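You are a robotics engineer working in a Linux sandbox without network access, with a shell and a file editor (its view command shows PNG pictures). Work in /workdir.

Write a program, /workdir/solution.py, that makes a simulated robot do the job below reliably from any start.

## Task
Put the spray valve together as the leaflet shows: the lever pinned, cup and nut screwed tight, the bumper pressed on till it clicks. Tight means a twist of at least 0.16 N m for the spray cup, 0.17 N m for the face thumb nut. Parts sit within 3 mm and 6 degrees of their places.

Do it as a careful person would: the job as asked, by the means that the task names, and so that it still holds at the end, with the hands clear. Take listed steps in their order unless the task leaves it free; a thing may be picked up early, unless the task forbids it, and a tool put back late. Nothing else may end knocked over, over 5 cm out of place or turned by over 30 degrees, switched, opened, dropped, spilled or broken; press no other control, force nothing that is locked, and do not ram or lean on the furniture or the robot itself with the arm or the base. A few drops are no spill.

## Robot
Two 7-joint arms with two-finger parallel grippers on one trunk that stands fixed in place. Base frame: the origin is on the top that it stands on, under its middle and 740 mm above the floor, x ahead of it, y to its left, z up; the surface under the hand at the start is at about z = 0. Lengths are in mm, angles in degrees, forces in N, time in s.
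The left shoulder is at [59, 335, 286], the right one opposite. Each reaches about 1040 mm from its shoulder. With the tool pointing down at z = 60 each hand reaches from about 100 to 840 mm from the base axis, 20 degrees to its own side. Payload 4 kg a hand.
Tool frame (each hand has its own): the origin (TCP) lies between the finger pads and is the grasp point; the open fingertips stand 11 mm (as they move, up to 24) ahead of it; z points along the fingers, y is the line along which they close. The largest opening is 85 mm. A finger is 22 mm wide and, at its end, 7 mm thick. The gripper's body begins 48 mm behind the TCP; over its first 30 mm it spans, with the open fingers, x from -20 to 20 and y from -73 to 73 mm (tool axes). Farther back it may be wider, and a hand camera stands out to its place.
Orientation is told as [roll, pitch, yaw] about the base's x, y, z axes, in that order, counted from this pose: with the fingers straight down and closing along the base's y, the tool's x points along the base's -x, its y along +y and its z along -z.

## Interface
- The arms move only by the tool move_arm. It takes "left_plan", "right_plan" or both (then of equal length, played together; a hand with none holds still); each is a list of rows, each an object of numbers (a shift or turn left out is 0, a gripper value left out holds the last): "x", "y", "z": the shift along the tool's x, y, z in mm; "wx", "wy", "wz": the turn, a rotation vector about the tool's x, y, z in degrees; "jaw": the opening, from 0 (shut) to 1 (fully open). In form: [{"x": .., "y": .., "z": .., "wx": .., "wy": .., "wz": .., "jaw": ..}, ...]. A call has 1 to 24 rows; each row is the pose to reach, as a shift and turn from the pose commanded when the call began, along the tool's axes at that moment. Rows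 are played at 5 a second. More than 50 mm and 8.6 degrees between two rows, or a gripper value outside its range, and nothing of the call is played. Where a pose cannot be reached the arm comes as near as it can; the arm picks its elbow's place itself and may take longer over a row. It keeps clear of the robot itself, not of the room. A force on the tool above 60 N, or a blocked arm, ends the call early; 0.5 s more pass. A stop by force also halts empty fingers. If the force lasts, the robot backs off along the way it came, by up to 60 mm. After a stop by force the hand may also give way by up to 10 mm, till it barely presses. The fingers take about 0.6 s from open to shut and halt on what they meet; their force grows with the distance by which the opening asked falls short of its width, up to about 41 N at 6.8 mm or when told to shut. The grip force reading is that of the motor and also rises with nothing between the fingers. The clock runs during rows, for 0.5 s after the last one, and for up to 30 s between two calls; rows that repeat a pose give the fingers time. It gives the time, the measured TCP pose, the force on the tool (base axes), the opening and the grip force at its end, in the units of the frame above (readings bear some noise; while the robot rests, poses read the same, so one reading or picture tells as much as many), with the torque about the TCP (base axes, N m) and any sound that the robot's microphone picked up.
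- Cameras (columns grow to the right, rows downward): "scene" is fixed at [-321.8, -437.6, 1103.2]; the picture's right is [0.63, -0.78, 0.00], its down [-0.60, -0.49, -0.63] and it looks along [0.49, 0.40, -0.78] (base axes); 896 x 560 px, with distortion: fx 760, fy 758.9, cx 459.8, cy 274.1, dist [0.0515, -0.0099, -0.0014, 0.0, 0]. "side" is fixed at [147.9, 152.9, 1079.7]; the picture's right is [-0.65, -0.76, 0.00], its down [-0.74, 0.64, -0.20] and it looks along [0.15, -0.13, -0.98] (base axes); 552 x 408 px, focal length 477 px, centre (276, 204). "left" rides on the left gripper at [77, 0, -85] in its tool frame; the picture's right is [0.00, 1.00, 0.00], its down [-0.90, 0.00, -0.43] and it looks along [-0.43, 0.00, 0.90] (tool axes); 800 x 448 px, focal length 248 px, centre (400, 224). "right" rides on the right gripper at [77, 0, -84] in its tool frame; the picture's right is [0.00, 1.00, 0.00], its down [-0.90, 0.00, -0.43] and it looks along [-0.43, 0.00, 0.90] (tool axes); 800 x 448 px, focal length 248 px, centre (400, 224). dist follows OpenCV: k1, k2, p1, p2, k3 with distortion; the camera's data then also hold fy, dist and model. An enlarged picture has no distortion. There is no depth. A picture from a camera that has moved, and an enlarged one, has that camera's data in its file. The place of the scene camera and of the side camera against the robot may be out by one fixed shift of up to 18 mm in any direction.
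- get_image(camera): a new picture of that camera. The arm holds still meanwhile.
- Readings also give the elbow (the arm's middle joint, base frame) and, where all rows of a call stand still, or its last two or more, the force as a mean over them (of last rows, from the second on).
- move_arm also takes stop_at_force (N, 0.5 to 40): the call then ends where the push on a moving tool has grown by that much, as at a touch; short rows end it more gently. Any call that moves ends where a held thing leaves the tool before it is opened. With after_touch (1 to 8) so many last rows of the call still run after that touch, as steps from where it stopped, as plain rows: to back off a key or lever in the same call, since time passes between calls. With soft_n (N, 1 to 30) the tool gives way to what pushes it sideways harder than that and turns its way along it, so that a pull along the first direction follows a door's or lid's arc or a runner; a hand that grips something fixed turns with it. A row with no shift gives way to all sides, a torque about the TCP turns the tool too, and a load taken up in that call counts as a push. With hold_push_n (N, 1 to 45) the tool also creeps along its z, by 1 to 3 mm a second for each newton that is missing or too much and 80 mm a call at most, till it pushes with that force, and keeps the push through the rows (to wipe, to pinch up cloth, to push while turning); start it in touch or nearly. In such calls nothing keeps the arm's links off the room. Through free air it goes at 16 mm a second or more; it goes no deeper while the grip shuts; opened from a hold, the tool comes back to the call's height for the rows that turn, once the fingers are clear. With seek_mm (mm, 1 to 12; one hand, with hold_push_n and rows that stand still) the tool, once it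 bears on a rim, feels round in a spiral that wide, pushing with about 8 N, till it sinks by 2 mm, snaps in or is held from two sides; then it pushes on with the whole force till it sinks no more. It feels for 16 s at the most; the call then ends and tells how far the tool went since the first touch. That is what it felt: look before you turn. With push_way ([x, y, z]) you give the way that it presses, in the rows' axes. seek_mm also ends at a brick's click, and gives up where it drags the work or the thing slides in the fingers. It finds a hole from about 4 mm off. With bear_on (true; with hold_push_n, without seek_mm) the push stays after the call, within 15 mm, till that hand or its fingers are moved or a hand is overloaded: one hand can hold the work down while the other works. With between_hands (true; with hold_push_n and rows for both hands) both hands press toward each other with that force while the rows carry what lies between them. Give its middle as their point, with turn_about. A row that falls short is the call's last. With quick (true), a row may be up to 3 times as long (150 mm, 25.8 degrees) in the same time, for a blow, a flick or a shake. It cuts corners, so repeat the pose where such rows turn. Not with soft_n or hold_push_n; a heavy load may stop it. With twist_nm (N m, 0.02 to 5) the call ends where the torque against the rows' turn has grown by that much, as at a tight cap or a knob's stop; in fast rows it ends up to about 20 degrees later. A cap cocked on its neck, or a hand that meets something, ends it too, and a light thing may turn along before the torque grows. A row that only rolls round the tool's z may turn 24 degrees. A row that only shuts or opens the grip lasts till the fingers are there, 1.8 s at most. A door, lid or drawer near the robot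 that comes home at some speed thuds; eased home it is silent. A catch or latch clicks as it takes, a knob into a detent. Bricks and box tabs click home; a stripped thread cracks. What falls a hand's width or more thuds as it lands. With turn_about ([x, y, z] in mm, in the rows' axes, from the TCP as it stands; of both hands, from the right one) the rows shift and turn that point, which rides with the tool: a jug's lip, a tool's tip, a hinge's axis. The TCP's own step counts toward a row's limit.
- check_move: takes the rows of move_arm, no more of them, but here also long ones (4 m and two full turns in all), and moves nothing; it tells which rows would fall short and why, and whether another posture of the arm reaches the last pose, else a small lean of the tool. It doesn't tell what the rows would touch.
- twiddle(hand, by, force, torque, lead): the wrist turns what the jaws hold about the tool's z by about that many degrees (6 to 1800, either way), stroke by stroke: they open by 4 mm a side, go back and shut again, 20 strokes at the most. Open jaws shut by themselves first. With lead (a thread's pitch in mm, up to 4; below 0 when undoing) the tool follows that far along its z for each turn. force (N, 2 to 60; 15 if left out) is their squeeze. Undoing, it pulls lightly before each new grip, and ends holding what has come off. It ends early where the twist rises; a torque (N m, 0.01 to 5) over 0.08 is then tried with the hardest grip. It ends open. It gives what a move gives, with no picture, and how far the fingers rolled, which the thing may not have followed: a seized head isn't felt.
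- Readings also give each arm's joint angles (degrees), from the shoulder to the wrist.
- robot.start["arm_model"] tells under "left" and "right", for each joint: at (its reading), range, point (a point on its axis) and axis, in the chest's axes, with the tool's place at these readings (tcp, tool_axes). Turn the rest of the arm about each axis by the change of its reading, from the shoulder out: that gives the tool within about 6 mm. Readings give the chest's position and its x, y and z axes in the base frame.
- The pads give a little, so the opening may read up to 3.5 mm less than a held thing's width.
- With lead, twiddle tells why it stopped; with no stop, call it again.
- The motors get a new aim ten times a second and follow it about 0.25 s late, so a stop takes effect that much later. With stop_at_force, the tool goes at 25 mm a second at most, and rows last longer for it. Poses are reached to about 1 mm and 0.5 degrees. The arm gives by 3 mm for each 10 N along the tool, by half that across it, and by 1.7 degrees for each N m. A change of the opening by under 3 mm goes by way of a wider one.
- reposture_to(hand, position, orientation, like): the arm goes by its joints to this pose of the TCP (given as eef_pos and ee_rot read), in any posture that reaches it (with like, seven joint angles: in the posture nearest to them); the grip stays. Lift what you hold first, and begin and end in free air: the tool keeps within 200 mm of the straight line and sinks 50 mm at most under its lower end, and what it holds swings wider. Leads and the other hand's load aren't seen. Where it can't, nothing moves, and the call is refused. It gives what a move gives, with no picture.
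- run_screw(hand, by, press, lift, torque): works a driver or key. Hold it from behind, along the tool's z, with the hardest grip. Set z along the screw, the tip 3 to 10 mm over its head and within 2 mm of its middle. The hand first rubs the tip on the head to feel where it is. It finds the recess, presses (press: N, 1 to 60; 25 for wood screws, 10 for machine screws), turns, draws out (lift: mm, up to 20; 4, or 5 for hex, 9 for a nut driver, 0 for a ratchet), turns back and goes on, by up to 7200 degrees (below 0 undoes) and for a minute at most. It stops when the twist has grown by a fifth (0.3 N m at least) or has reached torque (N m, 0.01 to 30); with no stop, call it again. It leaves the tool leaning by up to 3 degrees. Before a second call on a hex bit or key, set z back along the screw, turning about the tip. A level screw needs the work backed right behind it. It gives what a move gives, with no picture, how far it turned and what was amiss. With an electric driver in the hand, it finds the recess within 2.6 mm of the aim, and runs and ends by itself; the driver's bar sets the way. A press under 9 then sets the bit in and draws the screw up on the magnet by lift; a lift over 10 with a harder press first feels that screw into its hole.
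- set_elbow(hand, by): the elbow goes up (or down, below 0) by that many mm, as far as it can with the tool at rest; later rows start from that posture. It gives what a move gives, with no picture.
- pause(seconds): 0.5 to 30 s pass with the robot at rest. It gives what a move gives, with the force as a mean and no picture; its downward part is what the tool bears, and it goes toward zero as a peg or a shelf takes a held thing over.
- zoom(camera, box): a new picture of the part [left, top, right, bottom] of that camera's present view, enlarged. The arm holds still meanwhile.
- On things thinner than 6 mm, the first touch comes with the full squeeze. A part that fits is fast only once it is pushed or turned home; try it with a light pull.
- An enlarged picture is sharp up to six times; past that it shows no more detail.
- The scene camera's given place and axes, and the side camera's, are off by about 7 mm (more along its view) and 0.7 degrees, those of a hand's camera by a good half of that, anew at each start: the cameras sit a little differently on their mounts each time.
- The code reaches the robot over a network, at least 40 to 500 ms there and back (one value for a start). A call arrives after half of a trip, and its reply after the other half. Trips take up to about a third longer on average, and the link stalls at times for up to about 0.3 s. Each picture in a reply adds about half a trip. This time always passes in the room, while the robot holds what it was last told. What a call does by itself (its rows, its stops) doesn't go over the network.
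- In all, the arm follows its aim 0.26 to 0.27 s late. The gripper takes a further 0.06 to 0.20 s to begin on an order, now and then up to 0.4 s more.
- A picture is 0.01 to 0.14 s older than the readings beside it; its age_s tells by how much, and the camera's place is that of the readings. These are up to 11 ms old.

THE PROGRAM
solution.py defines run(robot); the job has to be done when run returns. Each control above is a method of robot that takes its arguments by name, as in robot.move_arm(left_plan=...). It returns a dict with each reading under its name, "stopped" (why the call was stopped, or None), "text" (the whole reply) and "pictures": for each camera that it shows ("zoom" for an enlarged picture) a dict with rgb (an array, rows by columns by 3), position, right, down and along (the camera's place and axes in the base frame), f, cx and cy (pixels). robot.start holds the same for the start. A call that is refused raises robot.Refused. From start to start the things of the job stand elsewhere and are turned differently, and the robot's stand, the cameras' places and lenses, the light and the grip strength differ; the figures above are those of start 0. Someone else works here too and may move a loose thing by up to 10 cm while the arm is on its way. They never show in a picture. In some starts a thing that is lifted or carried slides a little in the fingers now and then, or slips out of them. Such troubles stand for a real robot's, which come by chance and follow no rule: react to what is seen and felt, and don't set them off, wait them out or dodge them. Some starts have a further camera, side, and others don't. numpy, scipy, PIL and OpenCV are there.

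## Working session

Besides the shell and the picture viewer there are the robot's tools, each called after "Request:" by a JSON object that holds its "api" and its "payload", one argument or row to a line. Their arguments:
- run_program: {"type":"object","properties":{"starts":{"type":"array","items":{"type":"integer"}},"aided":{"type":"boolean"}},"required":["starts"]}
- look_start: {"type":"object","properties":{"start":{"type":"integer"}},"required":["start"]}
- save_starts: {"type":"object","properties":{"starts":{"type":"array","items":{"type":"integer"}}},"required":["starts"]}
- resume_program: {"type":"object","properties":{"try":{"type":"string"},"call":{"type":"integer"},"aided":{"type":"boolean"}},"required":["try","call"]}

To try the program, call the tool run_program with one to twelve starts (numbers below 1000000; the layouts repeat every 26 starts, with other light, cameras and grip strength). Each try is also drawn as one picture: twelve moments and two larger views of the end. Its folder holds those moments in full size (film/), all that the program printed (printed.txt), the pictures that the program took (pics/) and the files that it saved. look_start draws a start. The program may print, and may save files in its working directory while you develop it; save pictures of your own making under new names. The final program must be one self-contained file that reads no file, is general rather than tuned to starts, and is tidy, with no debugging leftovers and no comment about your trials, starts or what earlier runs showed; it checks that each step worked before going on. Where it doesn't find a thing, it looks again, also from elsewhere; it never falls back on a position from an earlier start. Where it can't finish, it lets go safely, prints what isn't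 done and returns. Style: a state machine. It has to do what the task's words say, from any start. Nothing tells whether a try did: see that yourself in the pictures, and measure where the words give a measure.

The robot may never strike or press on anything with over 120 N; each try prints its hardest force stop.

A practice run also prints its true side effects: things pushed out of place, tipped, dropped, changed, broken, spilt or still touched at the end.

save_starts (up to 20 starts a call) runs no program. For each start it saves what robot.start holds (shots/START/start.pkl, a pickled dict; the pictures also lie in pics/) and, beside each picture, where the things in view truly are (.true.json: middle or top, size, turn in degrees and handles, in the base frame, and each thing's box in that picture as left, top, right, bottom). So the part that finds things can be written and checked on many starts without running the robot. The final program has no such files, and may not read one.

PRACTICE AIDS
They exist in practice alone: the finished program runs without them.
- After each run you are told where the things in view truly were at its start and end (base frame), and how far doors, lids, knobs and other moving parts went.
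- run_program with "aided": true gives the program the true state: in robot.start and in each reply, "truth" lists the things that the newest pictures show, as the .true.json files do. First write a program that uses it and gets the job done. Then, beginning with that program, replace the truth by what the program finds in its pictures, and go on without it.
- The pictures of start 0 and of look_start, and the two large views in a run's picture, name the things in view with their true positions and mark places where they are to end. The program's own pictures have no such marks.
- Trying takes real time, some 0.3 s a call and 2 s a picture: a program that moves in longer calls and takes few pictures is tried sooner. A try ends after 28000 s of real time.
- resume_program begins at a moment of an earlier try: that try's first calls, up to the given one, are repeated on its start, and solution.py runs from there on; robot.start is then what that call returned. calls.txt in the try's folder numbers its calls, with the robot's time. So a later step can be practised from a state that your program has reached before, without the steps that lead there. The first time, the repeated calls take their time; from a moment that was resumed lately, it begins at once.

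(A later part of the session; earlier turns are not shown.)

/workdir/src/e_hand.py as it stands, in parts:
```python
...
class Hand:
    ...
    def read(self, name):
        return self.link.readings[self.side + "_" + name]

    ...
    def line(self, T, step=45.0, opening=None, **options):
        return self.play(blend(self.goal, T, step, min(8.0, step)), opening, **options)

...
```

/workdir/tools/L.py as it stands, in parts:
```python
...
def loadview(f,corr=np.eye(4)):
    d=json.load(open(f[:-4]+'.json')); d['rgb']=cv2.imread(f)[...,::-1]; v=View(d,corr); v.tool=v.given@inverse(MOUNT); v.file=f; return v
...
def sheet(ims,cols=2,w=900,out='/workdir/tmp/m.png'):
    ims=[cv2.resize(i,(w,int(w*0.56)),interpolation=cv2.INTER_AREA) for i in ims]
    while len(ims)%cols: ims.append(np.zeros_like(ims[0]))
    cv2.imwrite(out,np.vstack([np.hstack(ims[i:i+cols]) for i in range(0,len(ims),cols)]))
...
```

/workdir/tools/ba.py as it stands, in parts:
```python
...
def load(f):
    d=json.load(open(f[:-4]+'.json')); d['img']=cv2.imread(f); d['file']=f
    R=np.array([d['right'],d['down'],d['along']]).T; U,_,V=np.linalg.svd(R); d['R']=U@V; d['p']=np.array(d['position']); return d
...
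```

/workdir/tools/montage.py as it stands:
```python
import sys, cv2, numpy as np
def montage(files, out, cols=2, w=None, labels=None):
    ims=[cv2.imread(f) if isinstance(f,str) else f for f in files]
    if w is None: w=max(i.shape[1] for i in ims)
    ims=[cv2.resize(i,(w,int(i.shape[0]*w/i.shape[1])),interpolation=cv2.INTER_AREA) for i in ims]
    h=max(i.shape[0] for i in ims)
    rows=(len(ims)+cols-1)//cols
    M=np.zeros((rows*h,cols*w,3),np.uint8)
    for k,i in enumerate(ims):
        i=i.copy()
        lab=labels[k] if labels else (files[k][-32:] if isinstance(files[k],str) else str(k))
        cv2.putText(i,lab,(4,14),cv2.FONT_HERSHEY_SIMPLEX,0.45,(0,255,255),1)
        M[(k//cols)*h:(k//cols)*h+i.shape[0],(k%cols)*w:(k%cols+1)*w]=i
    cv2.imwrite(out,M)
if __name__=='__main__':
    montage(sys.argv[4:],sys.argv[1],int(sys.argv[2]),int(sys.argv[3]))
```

Request:
{"api": "run_program", "payload": {
  "starts": [0,1,2,3,4,5,6,7,8,9,10,11],
  "aided": true
}}

```text
start 0: the program ran to its end; ended at 6 s after 22 calls; force stops 0; side effects: none; picture: runs/036_start0/film.png
truly, at the start (base frame, mm): spray valve body middle [421.0, 144.0, 90.0], turned 163.0 degrees; hold-open ring middle [414.0, 519.0, 15.0], turned -91.0 degrees; valve cartridge middle [291.0, 403.0, 19.0], turned -1.0 degrees; squeeze lever middle [358.0, -79.0, 20.0], turned -90.0 degrees; pivot pin middle [299.0, 510.0, 18.0], turned -91.0 degrees; mesh strainer middle [502.0, 287.0, 7.0], turned 71.0 degrees; flow restrictor middle [541.0, 225.0, 5.0], turned 80.0 degrees; face gasket middle [380.0, -190.0, 15.0], turned -90.0 degrees; spray face middle [261.0, 35.0, 6.0], turned -53.0 degrees; spray cup middle [274.0, -230.0, 27.0], turned -7.0 degrees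; face thumb nut middle [490.0, -33.0, 12.0], turned -107.0 degrees; rubber bumper middle [510.0, 381.0, 15.0], turned -46.0 degrees; spray valve leaflet middle [672.0, 149.0, 133.0], turned -90.0 degrees; grey parts tray middle [390.0, -135.0, 7.0], turned -90.0 degrees; grey parts tray middle [383.0, 459.0, 9.0], turned -91.0 degrees
truly, at the end (base frame, mm): spray valve body middle [421.0, 144.0, 90.0], turned 163.0 degrees; hold-open ring middle [414.0, 519.0, 15.0], turned -91.0 degrees; valve cartridge middle [291.0, 403.0, 19.0], turned -1.0 degrees; squeeze lever middle [358.0, -79.0, 20.0], turned -90.0 degrees; pivot pin middle [299.0, 510.0, 18.0], turned -91.0 degrees; mesh strainer middle [502.0, 287.0, 7.0], turned 71.0 degrees; flow restrictor middle [541.0, 225.0, 5.0], turned 80.0 degrees; face gasket middle [380.0, -190.0, 15.0], turned -90.0 degrees; spray face middle [261.0, 35.0, 6.0], turned -53.0 degrees; spray cup middle [274.0, -230.0, 27.0], turned -7.0 degrees; face thumb nut middle [490.0, -33.0, 12.0], turned -107.0 degrees; rubber bumper middle [510.0, 381.0, 15.0], turned -46.0 degrees
real 22.349462509155273 1797882614.8149626 4.7

start 1: the program ran to its end; ended at 14 s after 22 calls; force stops 0; side effects: none; picture: runs/036_start1/film.png
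truly, at the start (base frame, mm): spray valve body middle [236.0, -71.0, 90.0], turned 107.0 degrees; hold-open ring middle [341.0, 254.0, 15.0], turned -92.0 degrees; valve cartridge middle [217.0, 141.0, 19.0], turned -2.0 degrees; squeeze lever middle [308.0, -329.0, 20.0], turned -90.0 degrees; pivot pin middle [227.0, 248.0, 18.0], turned -92.0 degrees; mesh strainer middle [295.0, 397.0, 7.0], turned -78.0 degrees; flow restrictor middle [215.0, 309.0, 9.0], turned 96.0 degrees; face gasket middle [330.0, -440.0, 15.0], turned -90.0 degrees; spray face middle [196.0, -229.0, 6.0], turned 64.0 degrees; spray cup middle [460.0, -189.0, 23.0], turned 109.0 degrees; face thumb nut middle [476.0, -498.0, 12.0], turned 169.0 degrees; rubber bumper middle [420.0, -52.0, 11.0], turned 62.0 degrees; spray valve leaflet middle [625.0, -90.0, 133.0], turned -90.0 degrees; grey parts tray middle [309.0, 195.0, 9.0], turned -92.0 degrees; grey parts tray middle [340.0, -385.0, 7.0], turned -90.0 degrees
truly, at the end (base frame, mm): spray valve body middle [236.0, -71.0, 90.0], turned 107.0 degrees; hold-open ring middle [341.0, 254.0, 15.0], turned -92.0 degrees; valve cartridge middle [217.0, 141.0, 19.0], turned -2.0 degrees; squeeze lever middle [308.0, -329.0, 20.0], turned -90.0 degrees; pivot pin middle [227.0, 248.0, 18.0], turned -92.0 degrees; mesh strainer middle [295.0, 397.0, 7.0], turned -78.0 degrees; flow restrictor middle [215.0, 309.0, 9.0], turned 96.0 degrees; face gasket middle [330.0, -440.0, 15.0], turned -90.0 degrees; spray face middle [196.0, -229.0, 6.0], turned 64.0 degrees; spray cup middle [460.0, -189.0, 23.0], turned 109.0 degrees; face thumb nut middle [476.0, -498.0, 12.0], turned 169.0 degrees; rubber bumper middle [420.0, -52.0, 11.0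], turned 62.0 degrees
real 29.010140419006348 1797882594.144486 8.0

start 2: the program ran to its end; ended at 13 s after 22 calls; force stops 0; side effects: none; picture: runs/036_start2/film.png
truly, at the start (base frame, mm): spray valve body middle [215.0, 94.0, 90.0], turned -95.0 degrees; hold-open ring middle [320.0, 415.0, 15.0], turned -90.0 degrees; valve cartridge middle [199.0, 298.0, 19.0], turned 0.0 degrees; squeeze lever middle [258.0, -179.0, 20.0], turned -90.0 degrees; pivot pin middle [206.0, 405.0, 18.0], turned -90.0 degrees; mesh strainer middle [-5.0, 287.0, 7.0], turned 33.0 degrees; flow restrictor middle [363.0, 256.0, 9.0], turned -132.0 degrees; face gasket middle [280.0, -290.0, 15.0], turned -90.0 degrees; spray face middle [379.0, 20.0, 6.0], turned -76.0 degrees; spray cup middle [230.0, -68.0, 23.0], turned -164.0 degrees; face thumb nut middle [373.0, -346.0, 12.0], turned 147.0 degrees; rubber bumper middle [363.0, 159.0, 11.0], turned -113.0 degrees; spray valve leaflet middle [573.0, 47.0, 133.0], turned -90.0 degrees; grey parts tray middle [290.0, 355.0, 9.0], turned -90.0 degrees; grey parts tray middle [290.0, -235.0, 7.0], turned -90.0 degrees
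truly, at the end (base frame, mm): spray valve body middle [215.0, 94.0, 90.0], turned -95.0 degrees; hold-open ring middle [320.0, 415.0, 15.0], turned -90.0 degrees; valve cartridge middle [199.0, 298.0, 19.0], turned 0.0 degrees; squeeze lever middle [258.0, -179.0, 20.0], turned -90.0 degrees; pivot pin middle [206.0, 405.0, 18.0], turned -90.0 degrees; mesh strainer middle [-5.0, 287.0, 7.0], turned 33.0 degrees; flow restrictor middle [363.0, 256.0, 9.0], turned -132.0 degrees; face gasket middle [280.0, -290.0, 15.0], turned -90.0 degrees; spray face middle [379.0, 20.0, 6.0], turned -76.0 degrees; spray cup middle [230.0, -68.0, 23.0], turned -164.0 degrees; face thumb nut middle [373.0, -346.0, 12.0], turned 147.0 degrees; rubber bumper middle [363.0, 159.0, 11.0], turned -113.0 degrees
real 29.952362298965454 1797882569.9236298 7.7

start 3: the program ran to its end; ended at 8 s after 22 calls; force stops 0; side effects: none; picture: runs/036_start3/film.png
truly, at the start (base frame, mm): spray valve body middle [396.0, 88.0, 90.0], turned -174.0 degrees; hold-open ring middle [406.0, 488.0, 15.0], turned -97.0 degrees; valve cartridge middle [272.0, 387.0, 19.0], turned -7.0 degrees; squeeze lever middle [358.0, -129.0, 20.0], turned -90.0 degrees; pivot pin middle [292.0, 492.0, 18.0], turned -97.0 degrees; mesh strainer middle [287.0, 139.0, 7.0], turned -94.0 degrees; flow restrictor middle [260.0, 215.0, 5.0], turned 118.0 degrees; face gasket middle [380.0, -240.0, 15.0], turned -90.0 degrees; spray face middle [256.0, -173.0, 10.0], turned 8.0 degrees; spray cup middle [473.0, -186.0, 27.0], turned 116.0 degrees; face thumb nut middle [492.0, -26.0, 8.0], turned -120.0 degrees; rubber bumper middle [397.0, 248.0, 11.0], turned -166.0 degrees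; grey parts tray middle [390.0, -185.0, 7.0], turned -90.0 degrees; spray valve leaflet middle [672.0, 120.0, 133.0], turned -90.0 degrees; grey parts tray middle [369.0, 432.0, 9.0], turned -97.0 degrees
truly, at the end (base frame, mm): spray valve body middle [396.0, 88.0, 90.0], turned -174.0 degrees; hold-open ring middle [406.0, 488.0, 15.0], turned -97.0 degrees; valve cartridge middle [272.0, 387.0, 19.0], turned -7.0 degrees; squeeze lever middle [358.0, -129.0, 20.0], turned -90.0 degrees; pivot pin middle [292.0, 492.0, 18.0], turned -97.0 degrees; mesh strainer middle [287.0, 139.0, 7.0], turned -94.0 degrees; flow restrictor middle [260.0, 215.0, 5.0], turned 118.0 degrees; face gasket middle [380.0, -240.0, 15.0], turned -90.0 degrees; spray face middle [256.0, -173.0, 10.0], turned 8.0 degrees; spray cup middle [473.0, -186.0, 27.0], turned 116.0 degrees; face thumb nut middle [492.0, -26.0, 8.0], turned -120.0 degrees; rubber bumper middle [397.0, 248.0, 11.0], turned -166.0 degrees
real 26.632885694503784 1797882566.5865684 5.9

start 4: the program ran to its end; ended at 8 s after 22 calls; force stops 0; side effects: none; picture: runs/036_start4/film.png
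truly, at the start (base frame, mm): spray valve body middle [308.0, 110.0, 90.0], turned -66.0 degrees; hold-open ring middle [337.0, 470.0, 15.0], turned -92.0 degrees; valve cartridge middle [212.0, 357.0, 19.0], turned -2.0 degrees; squeeze lever middle [308.0, -129.0, 20.0], turned -90.0 degrees; pivot pin middle [222.0, 464.0, 18.0], turned -92.0 degrees; mesh strainer middle [167.0, 433.0, 11.0], turned -127.0 degrees; flow restrictor middle [170.0, 123.0, 5.0], turned 36.0 degrees; face gasket middle [331.0, -240.0, 15.0], turned -90.0 degrees; spray face middle [279.0, -339.0, 6.0], turned 84.0 degrees; spray cup middle [155.0, -60.0, 24.0], turned -4.0 degrees; face thumb nut middle [426.0, -1.0, 8.0], turned 69.0 degrees; rubber bumper middle [443.0, 118.0, 11.0], turned 84.0 degrees; spray valve leaflet middle [625.0, 110.0, 133.0], turned -90.0 degrees; grey parts tray middle [341.0, -185.0, 7.0], turned -90.0 degrees; grey parts tray middle [305.0, 411.0, 9.0], turned -92.0 degrees
truly, at the end (base frame, mm): spray valve body middle [308.0, 110.0, 90.0], turned -66.0 degrees; hold-open ring middle [337.0, 470.0, 15.0], turned -92.0 degrees; valve cartridge middle [212.0, 357.0, 19.0], turned -2.0 degrees; squeeze lever middle [308.0, -129.0, 20.0], turned -90.0 degrees; pivot pin middle [222.0, 464.0, 18.0], turned -92.0 degrees; mesh strainer middle [167.0, 433.0, 11.0], turned -127.0 degrees; flow restrictor middle [170.0, 123.0, 5.0], turned 36.0 degrees; face gasket middle [331.0, -240.0, 15.0], turned -90.0 degrees; spray face middle [279.0, -339.0, 6.0], turned 84.0 degrees; spray cup middle [155.0, -60.0, 24.0], turned -4.0 degrees; face thumb nut middle [426.0, -1.0, 8.0], turned 69.0 degrees; rubber bumper middle [443.0, 118.0, 11.0], turned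 84.0 degrees
real 23.681631565093994 1797882617.707173 5.3

start 5: the program ran to its end; ended at 13 s after 22 calls; force stops 0; side effects: none; picture: runs/036_start5/film.png
truly, at the start (base frame, mm): spray valve body middle [321.0, -44.0, 90.0], turned 142.0 degrees; hold-open ring middle [379.0, 359.0, 15.0], turned -79.0 degrees; valve cartridge middle [283.0, 221.0, 19.0], turned 11.0 degrees; squeeze lever middle [358.0, -279.0, 20.0], turned -90.0 degrees; pivot pin middle [269.0, 328.0, 18.0], turned -79.0 degrees; mesh strainer middle [360.0, 107.0, 7.0], turned 166.0 degrees; flow restrictor middle [537.0, 307.0, 5.0], turned -34.0 degrees; face gasket middle [380.0, -390.0, 15.0], turned -90.0 degrees; spray face middle [519.0, 11.0, 6.0], turned 60.0 degrees; spray cup middle [168.0, -311.0, 23.0], turned 23.0 degrees; face thumb nut middle [252.0, -180.0, 8.0], turned -84.0 degrees; rubber bumper middle [407.0, 260.0, 15.0], turned 21.0 degrees; spray valve leaflet middle [675.0, -40.0, 133.0], turned -90.0 degrees; grey parts tray middle [390.0, -335.0, 7.0], turned -90.0 degrees; grey parts tray middle [361.0, 295.0, 9.0], turned -79.0 degrees
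truly, at the end (base frame, mm): spray valve body middle [321.0, -44.0, 90.0], turned 142.0 degrees; hold-open ring middle [379.0, 359.0, 15.0], turned -79.0 degrees; valve cartridge middle [283.0, 221.0, 19.0], turned 11.0 degrees; squeeze lever middle [358.0, -279.0, 20.0], turned -90.0 degrees; pivot pin middle [269.0, 328.0, 18.0], turned -79.0 degrees; mesh strainer middle [360.0, 107.0, 7.0], turned 166.0 degrees; flow restrictor middle [537.0, 307.0, 5.0], turned -34.0 degrees; face gasket middle [380.0, -390.0, 15.0], turned -90.0 degrees; spray face middle [519.0, 11.0, 6.0], turned 60.0 degrees; spray cup middle [168.0, -311.0, 23.0], turned 23.0 degrees; face thumb nut middle [252.0, -180.0, 8.0], turned -84.0 degrees; rubber bumper middle [407.0, 260.0, 15.0], turned 21.0 degrees
real 28.18610978126526 1797882595.2045665 8.2

start 6: the program ran to its end; ended at 6 s after 22 calls; force stops 0; side effects: none; picture: runs/036_start6/film.png
truly, at the start (base frame, mm): spray valve body middle [249.0, 106.0, 90.0], turned -146.0 degrees; hold-open ring middle [358.0, 453.0, 15.0], turned -91.0 degrees; valve cartridge middle [235.0, 337.0, 19.0], turned -1.0 degrees; squeeze lever middle [286.0, -172.0, 20.0], turned -77.0 degrees; pivot pin middle [244.0, 445.0, 18.0], turned -91.0 degrees; mesh strainer middle [531.0, 400.0, 7.0], turned 152.0 degrees; flow restrictor middle [174.0, 292.0, 9.0], turned -109.0 degrees; face gasket middle [333.0, -274.0, 15.0], turned -77.0 degrees; spray face middle [451.0, 14.0, 6.0], turned 62.0 degrees; spray cup middle [195.0, -270.0, 27.0], turned -128.0 degrees; face thumb nut middle [261.0, -45.0, 8.0], turned 6.0 degrees; rubber bumper middle [418.0, 183.0, 11.0], turned -43.0 degrees; spray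 valve leaflet middle [625.0, 110.0, 133.0], turned -90.0 degrees; grey parts tray middle [330.0, -218.0, 7.0], turned -77.0 degrees; grey parts tray middle [327.0, 393.0, 9.0], turned -91.0 degrees
truly, at the end (base frame, mm): spray valve body middle [249.0, 106.0, 90.0], turned -146.0 degrees; hold-open ring middle [358.0, 453.0, 15.0], turned -91.0 degrees; valve cartridge middle [235.0, 337.0, 19.0], turned -1.0 degrees; squeeze lever middle [286.0, -172.0, 20.0], turned -77.0 degrees; pivot pin middle [244.0, 445.0, 18.0], turned -91.0 degrees; mesh strainer middle [531.0, 400.0, 7.0], turned 152.0 degrees; flow restrictor middle [174.0, 292.0, 9.0], turned -109.0 degrees; face gasket middle [333.0, -274.0, 15.0], turned -77.0 degrees; spray face middle [451.0, 14.0, 6.0], turned 62.0 degrees; spray cup middle [195.0, -270.0, 27.0], turned -128.0 degrees; face thumb nut middle [261.0, -45.0, 8.0], turned 6.0 degrees; rubber bumper middle [418.0, 183.0, 11.0], turned -43.0 degrees
real 23.276445865631104 1797882616.8679395 4.9

start 7: the program ran to its end; ended at 20 s after 22 calls; force stops 0; side effects: none; picture: runs/036_start7/film.png
truly, at the start (base frame, mm): spray valve body middle [163.0, -68.0, 90.0], turned -123.0 degrees; hold-open ring middle [349.0, 277.0, 15.0], turned -85.0 degrees; valve cartridge middle [238.0, 150.0, 19.0], turned 5.0 degrees; squeeze lever middle [308.0, -279.0, 20.0], turned -90.0 degrees; pivot pin middle [236.0, 258.0, 18.0], turned -85.0 degrees; mesh strainer middle [257.0, 202.0, 11.0], turned 147.0 degrees; flow restrictor middle [379.0, 216.0, 9.0], turned 71.0 degrees; face gasket middle [330.0, -390.0, 15.0], turned -90.0 degrees; spray face middle [426.0, -172.0, 6.0], turned 100.0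 degrees; spray cup middle [483.0, -407.0, 27.0], turned -53.0 degrees; face thumb nut middle [251.0, -448.0, 12.0], turned -176.0 degrees; rubber bumper middle [436.0, -54.0, 11.0], turned 16.0 degrees; grey parts tray middle [340.0, -335.0, 7.0], turned -90.0 degrees; spray valve leaflet middle [625.0, -40.0, 133.0], turned -90.0 degrees
truly, at the end (base frame, mm): spray valve body middle [163.0, -68.0, 90.0], turned -123.0 degrees; hold-open ring middle [349.0, 277.0, 15.0], turned -85.0 degrees; valve cartridge middle [238.0, 150.0, 19.0], turned 5.0 degrees; squeeze lever middle [308.0, -279.0, 20.0], turned -90.0 degrees; pivot pin middle [236.0, 258.0, 18.0], turned -85.0 degrees; mesh strainer middle [257.0, 202.0, 11.0], turned 147.0 degrees; flow restrictor middle [379.0, 216.0, 9.0], turned 71.0 degrees; face gasket middle [330.0, -390.0, 15.0], turned -90.0 degrees; spray face middle [426.0, -172.0, 6.0], turned 100.0 degrees; spray cup middle [483.0, -407.0, 27.0], turned -53.0 degrees; face thumb nut middle [251.0, -448.0, 12.0], turned -176.0 degrees; rubber bumper middle [436.0, -54.0, 11.0], turned 16.0 degrees
real 34.85170006752014 1797882574.9877567 11.2

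start 8: the program ran to its end; ended at 17 s after 22 calls; force stops 0; side effects: none; picture: runs/036_start8/film.png
truly, at the start (base frame, mm): spray valve body middle [495.0, 14.0, 90.0], turned -95.0 degrees; hold-open ring middle [420.0, 315.0, 15.0], turned -90.0 degrees; valve cartridge middle [299.0, 198.0, 19.0], turned 0.0 degrees; squeeze lever middle [358.0, -306.0, 20.0], turned -91.0 degrees; pivot pin middle [306.0, 305.0, 18.0], turned -90.0 degrees; mesh strainer middle [196.0, 165.0, 7.0], turned -151.0 degrees; flow restrictor middle [522.0, 298.0, 9.0], turned -98.0 degrees; face gasket middle [379.0, -416.0, 15.0], turned -91.0 degrees; spray face middle [526.0, -184.0, 6.0], turned -10.0 degrees; spray cup middle [291.0, -170.0, 23.0], turned -19.0 degrees; face thumb nut middle [352.0, -100.0, 8.0], turned 0.0 degrees; rubber bumper middle [302.0, -4.0, 11.0], turned 23.0 degrees; grey parts tray middle [390.0, 255.0, 9.0], turned -90.0 degrees; spray valve leaflet middle [675.0, -40.0, 133.0], turned -90.0 degrees; grey parts tray middle [389.0, -362.0, 7.0], turned -91.0 degrees
truly, at the end (base frame, mm): spray valve body middle [495.0, 14.0, 90.0], turned -95.0 degrees; hold-open ring middle [420.0, 315.0, 15.0], turned -90.0 degrees; valve cartridge middle [299.0, 198.0, 19.0], turned 0.0 degrees; squeeze lever middle [358.0, -306.0, 20.0], turned -91.0 degrees; pivot pin middle [306.0, 305.0, 18.0], turned -90.0 degrees; mesh strainer middle [196.0, 165.0, 7.0], turned -151.0 degrees; flow restrictor middle [522.0, 298.0, 9.0], turned -98.0 degrees; face gasket middle [379.0, -416.0, 15.0], turned -91.0 degrees; spray face middle [526.0, -184.0, 6.0], turned -10.0 degrees; spray cup middle [291.0, -170.0, 23.0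], turned -19.0 degrees; face thumb nut middle [352.0, -100.0, 8.0], turned 0.0 degrees; rubber bumper middle [302.0, -4.0, 11.0], turned 23.0 degrees
real 31.336246490478516 1797882571.285229 9.5

start 9: the program ran to its end; ended at 11 s after 22 calls; force stops 0; side effects: none; picture: runs/036_start9/film.png
truly, at the start (base frame, mm): spray valve body middle [282.0, 35.0, 90.0], turned -48.0 degrees; hold-open ring middle [420.0, 365.0, 15.0], turned -90.0 degrees; valve cartridge middle [299.0, 248.0, 19.0], turned 0.0 degrees; squeeze lever middle [358.0, -229.0, 20.0], turned -90.0 degrees; pivot pin middle [306.0, 355.0, 18.0], turned -90.0 degrees; mesh strainer middle [503.0, 27.0, 7.0], turned -126.0 degrees; flow restrictor middle [408.0, 446.0, 5.0], turned 67.0 degrees; face gasket middle [380.0, -340.0, 15.0], turned -90.0 degrees; spray face middle [469.0, -44.0, 6.0], turned -84.0 degrees; spray cup middle [478.0, -345.0, 27.0], turned 101.0 degrees; face thumb nut middle [464.0, 83.0, 8.0], turned 167.0 degrees; rubber bumper middle [524.0, 386.0, 15.0], turned -133.0 degrees; grey parts tray middle [390.0, -285.0, 7.0], turned -90.0 degrees; spray valve leaflet middle [675.0, 10.0, 133.0], turned -90.0 degrees; grey parts tray middle [390.0, 305.0, 9.0], turned -90.0 degrees
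truly, at the end (base frame, mm): spray valve body middle [282.0, 35.0, 90.0], turned -48.0 degrees; hold-open ring middle [420.0, 365.0, 15.0], turned -90.0 degrees; valve cartridge middle [299.0, 248.0, 19.0], turned 0.0 degrees; squeeze lever middle [358.0, -229.0, 20.0], turned -90.0 degrees; pivot pin middle [306.0, 355.0, 18.0], turned -90.0 degrees; mesh strainer middle [503.0, 27.0, 7.0], turned -126.0 degrees; flow restrictor middle [408.0, 446.0, 5.0], turned 67.0 degrees; face gasket middle [380.0, -340.0, 15.0], turned -90.0 degrees; spray face middle [469.0, -44.0, 6.0], turned -84.0 degrees; spray cup middle [478.0, -345.0, 27.0], turned 101.0 degrees; face thumb nut middle [464.0, 83.0, 8.0], turned 167.0 degrees; rubber bumper middle [524.0, 386.0, 15.0], turned -133.0 degrees
real 26.813907623291016 1797882596.8834698 6.8

start 10: the program ran to its end; ended at 9 s after 22 calls; force stops 0; side effects: none; picture: runs/036_start10/film.png
truly, at the start (base frame, mm): spray valve body middle [397.0, 96.0, 90.0], turned -173.0 degrees; hold-open ring middle [333.0, 455.0, 15.0], turned -89.0 degrees; valve cartridge middle [214.0, 336.0, 19.0], turned 1.0 degrees; squeeze lever middle [307.0, -129.0, 20.0], turned -90.0 degrees; pivot pin middle [219.0, 444.0, 18.0], turned -89.0 degrees; mesh strainer middle [218.0, 282.0, 11.0], turned 120.0 degrees; flow restrictor middle [190.0, 191.0, 5.0], turned -125.0 degrees; face gasket middle [330.0, -240.0, 15.0], turned -90.0 degrees; spray face middle [310.0, -359.0, 6.0], turned 57.0 degrees; spray cup middle [247.0, -212.0, 27.0], turned -105.0 degrees; face thumb nut middle [144.0, 116.0, 8.0], turned -3.0 degrees; rubber bumper middle [438.0, 318.0, 15.0], turned -93.0 degrees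; spray valve leaflet middle [604.0, 192.0, 133.0], turned -91.0 degrees; grey parts tray middle [340.0, -185.0, 7.0], turned -90.0 degrees; grey parts tray middle [304.0, 395.0, 9.0], turned -89.0 degrees
truly, at the end (base frame, mm): spray valve body middle [397.0, 96.0, 90.0], turned -173.0 degrees; hold-open ring middle [333.0, 455.0, 15.0], turned -89.0 degrees; valve cartridge middle [214.0, 336.0, 19.0], turned 1.0 degrees; squeeze lever middle [307.0, -129.0, 20.0], turned -90.0 degrees; pivot pin middle [219.0, 444.0, 18.0], turned -89.0 degrees; mesh strainer middle [218.0, 282.0, 11.0], turned 120.0 degrees; flow restrictor middle [190.0, 191.0, 5.0], turned -125.0 degrees; face gasket middle [330.0, -240.0, 15.0], turned -90.0 degrees; spray face middle [310.0, -359.0, 6.0], turned 57.0 degrees; spray cup middle [247.0, -212.0, 27.0], turned -105.0 degrees; face thumb nut middle [144.0, 116.0, 8.0], turned -3.0 degrees; rubber bumper middle [438.0, 318.0, 15.0], turned -93.0 degrees
real 23.78388500213623 1797882613.5092704 5.8

start 11: the program ran to its end; ended at 18 s after 22 calls; force stops 0; side effects: none; picture: runs/036_start11/film.png
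truly, at the start (base frame, mm): spray valve body middle [309.0, 59.0, 90.0], turned 101.0 degrees; hold-open ring middle [420.0, 415.0, 15.0], turned -90.0 degrees; valve cartridge middle [299.0, 298.0, 19.0], turned 0.0 degrees; squeeze lever middle [361.0, -161.0, 20.0], turned -90.0 degrees; pivot pin middle [306.0, 405.0, 18.0], turned -90.0 degrees; mesh strainer middle [291.0, 237.0, 11.0], turned -147.0 degrees; flow restrictor middle [108.0, 220.0, 5.0], turned 71.0 degrees; face gasket middle [384.0, -272.0, 15.0], turned -90.0 degrees; spray face middle [532.0, -235.0, 10.0], turned -40.0 degrees; spray cup middle [208.0, -95.0, 24.0], turned -167.0 degrees; face thumb nut middle [456.0, -142.0, 12.0], turned 71.0 degrees; rubber bumper middle [502.0, 79.0, 11.0], turned 115.0 degrees; grey parts tray middle [390.0, 355.0, 9.0], turned -90.0 degrees; spray valve leaflet middle [675.0, 60.0, 133.0], turned -90.0 degrees; grey parts tray middle [394.0, -217.0, 7.0], turned -90.0 degrees
truly, at the end (base frame, mm): spray valve body middle [309.0, 59.0, 90.0], turned 101.0 degrees; hold-open ring middle [420.0, 415.0, 15.0], turned -90.0 degrees; valve cartridge middle [299.0, 298.0, 19.0], turned 0.0 degrees; squeeze lever middle [361.0, -161.0, 20.0], turned -90.0 degrees; pivot pin middle [306.0, 405.0, 18.0], turned -90.0 degrees; mesh strainer middle [291.0, 237.0, 11.0], turned -147.0 degrees; flow restrictor middle [108.0, 220.0, 5.0], turned 71.0 degrees; face gasket middle [384.0, -272.0, 15.0], turned -90.0 degrees; spray face middle [532.0, -235.0, 10.0], turned -40.0 degrees; spray cup middle [208.0, -95.0, 24.0], turned -167.0 degrees; face thumb nut middle [456.0, -142.0, 12.0], turned 71.0 degrees; rubber bumper middle [502.0, 79.0, 11.0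], turned 115.0 degrees
real 30.547874212265015 1797882599.7989433 9.1
```

```bash
cd /workdir; ls runs | tail -12; grep real runs/0{36,37,38,39,4?}_*/printed.txt; ls runs/036*/ runs/036*/pics
```

```text
036_start0
036_start1
036_start10
036_start11
036_start2
036_start3
036_start4
036_start5
036_start6
036_start7
036_start8
036_start9
runs/036_start0/printed.txt:real 22.349462509155273 1797882614.8149626 4.7
runs/036_start1/printed.txt:real 29.010140419006348 1797882594.144486 8.0
runs/036_start10/printed.txt:real 23.78388500213623 1797882613.5092704 5.8
runs/036_start11/printed.txt:real 30.547874212265015 1797882599.7989433 9.1
runs/036_start2/printed.txt:real 29.952362298965454 1797882569.9236298 7.7
runs/036_start3/printed.txt:real 26.632885694503784 1797882566.5865684 5.9
runs/036_start4/printed.txt:real 23.681631565093994 1797882617.707173 5.3
runs/036_start5/printed.txt:real 28.18610978126526 1797882595.2045665 8.2
runs/036_start6/printed.txt:real 23.276445865631104 1797882616.8679395 4.9
runs/036_start7/printed.txt:real 34.85170006752014 1797882574.9877567 11.2
runs/036_start8/printed.txt:real 31.336246490478516 1797882571.285229 9.5
runs/036_start9/printed.txt:real 26.813907623291016 1797882596.8834698 6.8
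runs/036_start0/:
calls.txt
film
film.png
log.json
pics
printed.txt
solution.py

runs/036_start0/pics:
000_left.json
000_left.png
000_right.json
000_right.png
000_scene.json
000_scene.png
000_side.json
000_side.png
001_zoom.json
001_zoom.png
002_zoom.json
002_zoom.png
004_zoom.json
004_zoom.png
005_zoom.json
005_zoom.png
007_zoom.json
007_zoom.png
008_zoom.json
008_zoom.png
010_zoom.json
010_zoom.png
011_left.json
011_left.png
012_zoom.json
012_zoom.png
013_zoom.json
013_zoom.png
014_zoom.json
014_zoom.png
016_zoom.json
016_zoom.png
017_zoom.json
017_zoom.png
018_right.json
018_right.png
019_zoom.json
019_zoom.png
020_zoom.json
020_zoom.png
021_zoom.json
021_zoom.png
022_zoom.json
022_zoom.png
023_scene.json
023_scene.png

runs/036_start1/:
calls.txt
film
film.png
log.json
pics
printed.txt
solution.py

runs/036_start1/pics:
000_left.json
000_left.png
000_right.json
000_right.png
000_scene.json
000_scene.png
000_side.json
000_side.png
001_zoom.json
001_zoom.png
002_zoom.json
002_zoom.png
004_zoom.json
004_zoom.png
005_zoom.json
005_zoom.png
007_zoom.json
007_zoom.png
009_zoom.json
009_zoom.png
011_zoom.json
011_zoom.png
012_left.json
012_left.png
013_zoom.json
013_zoom.png
014_zoom.json
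014_zoom.png
015_zoom.json
015_zoom.png
016_zoom.json
016_zoom.png
018_zoom.json
018_zoom.png
019_right.json
019_right.png
020_zoom.json
020_zoom.png
021_zoom.json
021_zoom.png
022_zoom.json
022_zoom.png
023_zoom.json
023_zoom.png
024_scene.json
024_scene.png

runs/036_start10/:
calls.txt
film
film.png
log.json
pics
printed.txt
solution.py

runs/036_start10/pics:
000_left.json
000_left.png
000_right.json
000_right.png
000_scene.json
000_scene.png
000_side.json
000_side.png
001_zoom.json
001_zoom.png
002_zoom.json
002_zoom.png
004_zoom.json
004_zoom.png
005_zoom.json
005_zoom.png
007_zoom.json
007_zoom.png
008_zoom.json
008_zoom.png
011_zoom.json
011_zoom.png
012_left.json
012_left.png
013_zoom.json
013_zoom.png
014_zoom.json
014_zoom.png
015_zoom.json
015_zoom.png
016_zoom.json
016_zoom.png
017_zoom.json
017_zoom.png
018_right.json
018_right.png
019_zoom.json
019_zoom.png
020_zoom.json
020_zoom.png
021_zoom.json
021_zoom.png
022_zoom.json
022_zoom.png
023_scene.json
023_scene.png

runs/036_start11/:
calls.txt
film
film.png
log.json
pics
printed.txt
solution.py

runs/036_start11/pics:
000_left.json
000_left.png
000_right.json
000_right.png
000_scene.json
000_scene.png
000_side.json
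000_side.png
001_zoom.json
001_zoom.png
002_zoom.json
002_zoom.png
004_zoom.json
004_zoom.png
005_zoom.json
005_zoom.png
008_zoom.json
008_zoom.png
009_zoom.json
009_zoom.png
011_zoom.json
011_zoom.png
012_left.json
012_left.png
013_zoom.json
013_zoom.png
014_zoom.json
014_zoom.png
016_zoom.json
016_zoom.png
017_zoom.json
017_zoom.png
018_zoom.json
018_zoom.png
019_right.json
019_right.png
020_zoom.json
020_zoom.png
021_zoom.json
021_zoom.png
022_zoom.json
022_zoom.png
023_zoom.json
023_zoom.png
025_scene.json
025_scene.png

runs/036_start2/:
calls.txt
film
film.png
log.json
pics
printed.txt
solution.py

runs/036_start2/pics:
000_left.json
000_left.png
000_right.json
000_right.png
000_scene.json
000_scene.png
000_side.json
000_side.png
001_zoom.json
001_zoom.png
002_zoom.json
002_zoom.png
004_zoom.json
004_zoom.png
005_zoom.json
005_zoom.png
007_zoom.json
007_zoom.png
008_zoom.json
008_zoom.png
011_zoom.json
011_zoom.png
012_left.json
012_left.png
013_zoom.json
013_zoom.png
014_zoom.json
014_zoom.png
015_zoom.json
015_zoom.png
016_zoom.json
016_zoom.png
017_zoom.json
017_zoom.png
019_right.json
019_right.png
020_zoom.json
020_zoom.png
021_zoom.json
021_zoom.png
022_zoom.json
022_zoom.png
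023_zoom.json
023_zoom.png
024_scene.json
024_scene.png

runs/036_start3/:
calls.txt
film
film.png
log.json
pics
printed.txt
solution.py

runs/036_start3/pics:
000_left.json
000_left.png
000_right.json
000_right.png
000_scene.json
000_scene.png
000_side.json
000_side.png
001_zoom.json
001_zoom.png
002_zoom.json
002_zoom.png
004_zoom.json
004_zoom.png
005_zoom.json
005_zoom.png
007_zoom.json
007_zoom.png
008_zoom.json
008_zoom.png
011_zoom.json
011_zoom.png
012_left.json
012_left.png
013_zoom.json
013_zoom.png
014_zoom.json
014_zoom.png
015_zoom.json
015_zoom.png
016_zoom.json
016_zoom.png
017_zoom.json
017_zoom.png
018_right.json
018_right.png
019_zoom.json
019_zoom.png
020_zoom.json
020_zoom.png
021_zoom.json
021_zoom.png
022_zoom.json
022_zoom.png
023_scene.json
023_scene.png

runs/036_start4/:
calls.txt
film
film.png
log.json
pics
printed.txt
solution.py

runs/036_start4/pics:
000_left.json
000_left.png
000_right.json
000_right.png
000_scene.json
000_scene.png
000_side.json
000_side.png
001_zoom.json
001_zoom.png
002_zoom.json
002_zoom.png
004_zoom.json
004_zoom.png
005_zoom.json
005_zoom.png
007_zoom.json
007_zoom.png
008_zoom.json
008_zoom.png
011_zoom.json
011_zoom.png
012_left.json
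012_left.png
013_zoom.json
013_zoom.png
014_zoom.json
014_zoom.png
015_zoom.json
015_zoom.png
016_zoom.json
016_zoom.png
017_zoom.json
017_zoom.png
018_right.json
018_right.png
019_zoom.json
019_zoom.png
020_zoom.json
020_zoom.png
021_zoom.json
021_zoom.png
022_zoom.json
022_zoom.png
023_scene.json
023_scene.png

runs/036_start5/:
calls.txt
film
film.png
log.json
pics
printed.txt
solution.py

runs/036_start5/pics:
000_left.json
000_left.png
000_right.json
000_right.png
000_scene.json
000_scene.png
000_side.json
000_side.png
001_zoom.json
001_zoom.png
002_zoom.json
002_zoom.png
004_zoom.json
004_zoom.png
005_zoom.json
005_zoom.png
007_zoom.json
007_zoom.png
008_zoom.json
008_zoom.png
011_zoom.json
011_zoom.png
012_left.json
012_left.png
013_zoom.json
013_zoom.png
014_zoom.json
014_zoom.png
015_zoom.json
015_zoom.png
016_zoom.json
016_zoom.png
017_zoom.json
017_zoom.png
018_right.json
018_right.png
019_zoom.json
019_zoom.png
020_zoom.json
020_zoom.png
021_zoom.json
021_zoom.png
022_zoom.json
022_zoom.png
023_scene.json
023_scene.png

runs/036_start6/:
calls.txt
film
film.png
log.json
pics
printed.txt
solution.py

runs/036_start6/pics:
000_left.json
000_left.png
000_right.json
000_right.png
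000_scene.json
000_scene.png
000_side.json
000_side.png
001_zoom.json
001_zoom.png
002_zoom.json
002_zoom.png
004_zoom.json
004_zoom.png
005_zoom.json
005_zoom.png
007_zoom.json
007_zoom.png
008_zoom.json
008_zoom.png
010_zoom.json
010_zoom.png
011_left.json
011_left.png
013_zoom.json
013_zoom.png
014_zoom.json
014_zoom.png
015_zoom.json
015_zoom.png
016_zoom.json
016_zoom.png
017_zoom.json
017_zoom.png
018_right.json
018_right.png
019_zoom.json
019_zoom.png
020_zoom.json
020_zoom.png
021_zoom.json
021_zoom.png
022_zoom.json
022_zoom.png
023_scene.json
023_scene.png

runs/036_start7/:
calls.txt
film
film.png
log.json
pics
printed.txt
solution.py

runs/036_start7/pics:
000_left.json
000_left.png
000_right.json
000_right.png
000_scene.json
000_scene.png
000_side.json
000_side.png
001_zoom.json
001_zoom.png
002_zoom.json
002_zoom.png
004_zoom.json
004_zoom.png
005_zoom.json
005_zoom.png
008_zoom.json
008_zoom.png
009_zoom.json
009_zoom.png
012_zoom.json
012_zoom.png
013_left.json
013_left.png
014_zoom.json
014_zoom.png
015_zoom.json
015_zoom.png
016_zoom.json
016_zoom.png
017_zoom.json
017_zoom.png
018_zoom.json
018_zoom.png
019_right.json
019_right.png
020_zoom.json
020_zoom.png
022_zoom.json
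022_zoom.png
023_zoom.json
023_zoom.png
024_zoom.json
024_zoom.png
025_scene.json
025_scene.png

runs/036_start8/:
calls.txt
film
film.png
log.json
pics
printed.txt
solution.py

runs/036_start8/pics:
000_left.json
000_left.png
000_right.json
000_right.png
000_scene.json
000_scene.png
000_side.json
000_side.png
001_zoom.json
001_zoom.png
002_zoom.json
002_zoom.png
004_zoom.json
004_zoom.png
005_zoom.json
005_zoom.png
008_zoom.json
008_zoom.png
009_zoom.json
009_zoom.png
011_zoom.json
011_zoom.png
012_left.json
012_left.png
013_zoom.json
013_zoom.png
014_zoom.json
014_zoom.png
016_zoom.json
016_zoom.png
017_zoom.json
017_zoom.png
018_zoom.json
018_zoom.png
019_right.json
019_right.png
020_zoom.json
020_zoom.png
021_zoom.json
021_zoom.png
022_zoom.json
022_zoom.png
023_zoom.json
023_zoom.png
024_scene.json
024_scene.png

runs/036_start9/:
calls.txt
film
film.png
log.json
pics
printed.txt
solution.py

runs/036_start9/pics:
000_left.json
000_left.png
000_right.json
000_right.png
000_scene.json
000_scene.png
000_side.json
000_side.png
001_zoom.json
001_zoom.png
002_zoom.json
002_zoom.png
004_zoom.json
004_zoom.png
005_zoom.json
005_zoom.png
007_zoom.json
007_zoom.png
008_zoom.json
008_zoom.png
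011_zoom.json
011_zoom.png
012_left.json
012_left.png
013_zoom.json
013_zoom.png
014_zoom.json
014_zoom.png
015_zoom.json
015_zoom.png
016_zoom.json
016_zoom.png
017_zoom.json
017_zoom.png
018_right.json
018_right.png
019_zoom.json
019_zoom.png
020_zoom.json
020_zoom.png
021_zoom.json
021_zoom.png
022_zoom.json
022_zoom.png
023_scene.json
023_scene.pnggrep: runs/037_*/printed.txt: No such file or directory
grep: runs/038_*/printed.txt: No such file or directory
grep: runs/039_*/printed.txt: No such file or directory
grep: runs/04?_*/printed.txt: No such file or directory
```

```bash
cd /workdir && cat >> tools/L.py <<'EOF'
def logged(run,n):
    d='/workdir/runs/%03d_start%d'%(run,n); J=json.load(open(d+'/log.json'))
    fs=[f for f in sorted(glob.glob(d+'/pics/*.png'),key=lambda f:int(os.path.basename(f).split('_')[0])) if not os.path.basename(f).startswith('000')]
    out=[]
    for f,e in zip(fs,J['log']):
        v=loadview(f); v.tag,v.side,v.opening=e[:3]; v.extra=e[3:]; out.append(v)
    return out,J['truth']
EOF
python - <<'EOF'
exec(open('tools/L.py').read())
vs,T=logged(36,0); v2,_=logged(36,3)
f=[v for v in vs if v.tag=='finger' and v.side=='left']
print([v.opening for v in f])
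sheet([v.rgb[...,::-1] for v in f],2,800)
EOF
```

```text
[85.3, 40.4, 0.0, 85.2]
```

View /workdir/tmp/m.png

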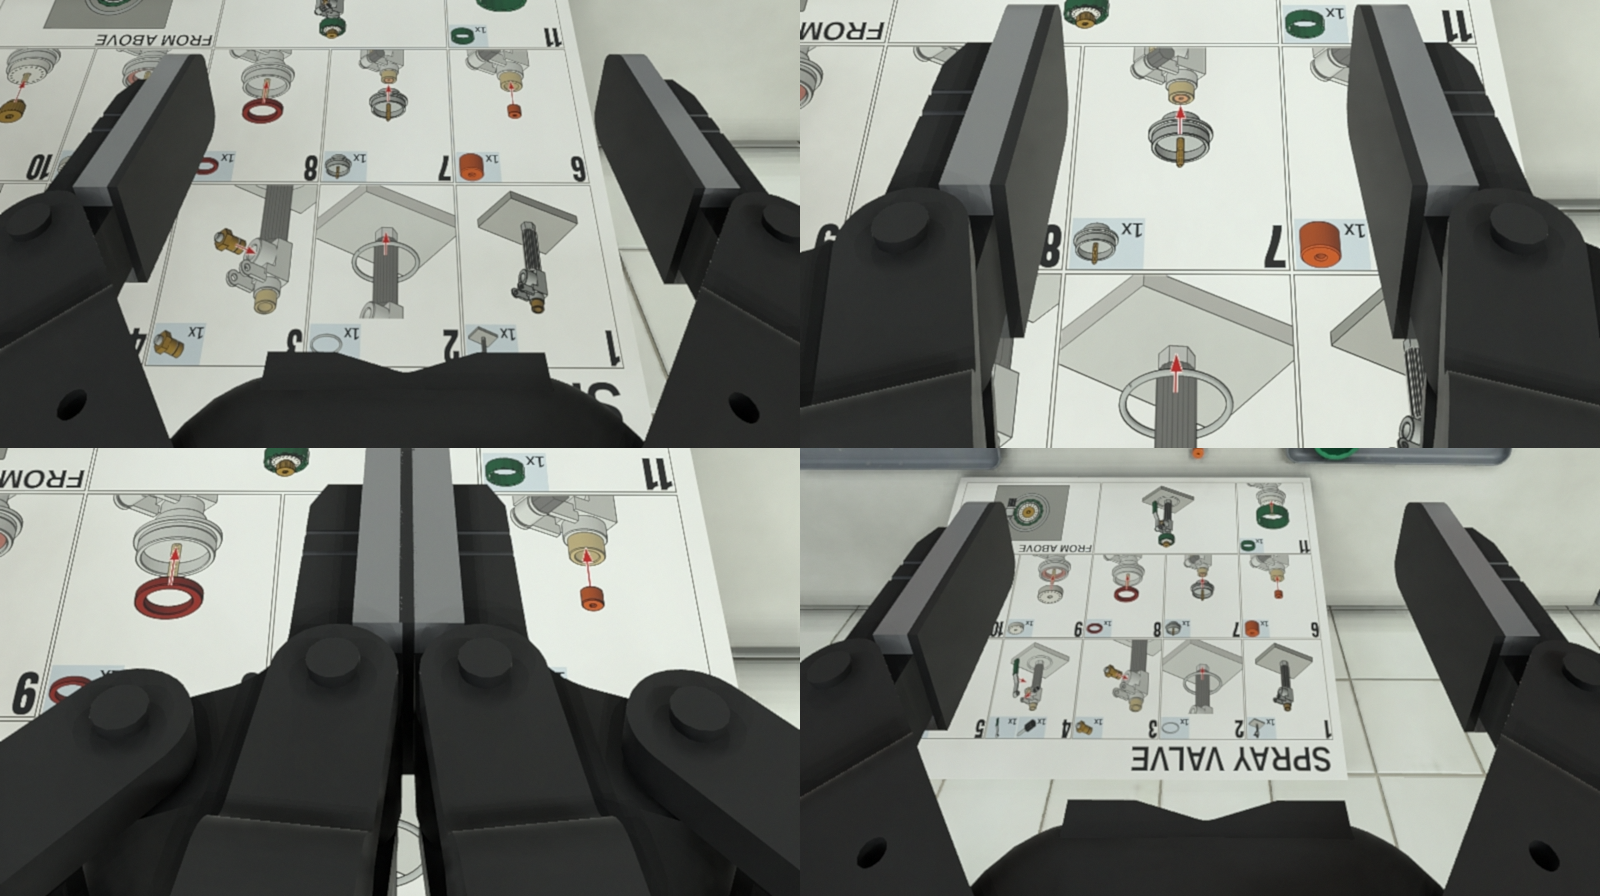

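```bash
cd /workdir && python - <<'EOF'
exec(open('tools/L.py').read())
vs,T=logged(36,0)
f=[v for v in vs if v.tag=='finger' and v.side=='left'][3]
im=f.rgb[...,::-1].astype(np.float32)/255
im=(im**0.55*255).astype(np.uint8)
c=cv2.resize(im[30:448,0:430],None,fx=2.6,fy=2.6,interpolation=cv2.INTER_CUBIC)
for x in range(0,430,20):
    cv2.line(c,(int((x+.5)*2.6),0),(int((x+.5)*2.6),8),(0,0,255),1); cv2.putText(c,str(x),(int(x*2.6)-10,20),0,0.4,(0,0,255),1)
for y in range(40,448,20):
    cv2.line(c,(0,int((y-29.5)*2.6)),(8,int((y-29.5)*2.6)),(0,0,255),1); cv2.putText(c,str(y),(10,int((y-30)*2.6)+4),0,0.4,(0,0,255),1)
cv2.imwrite('tmp/m.png',c)
EOF
```

```text
(no output)
```

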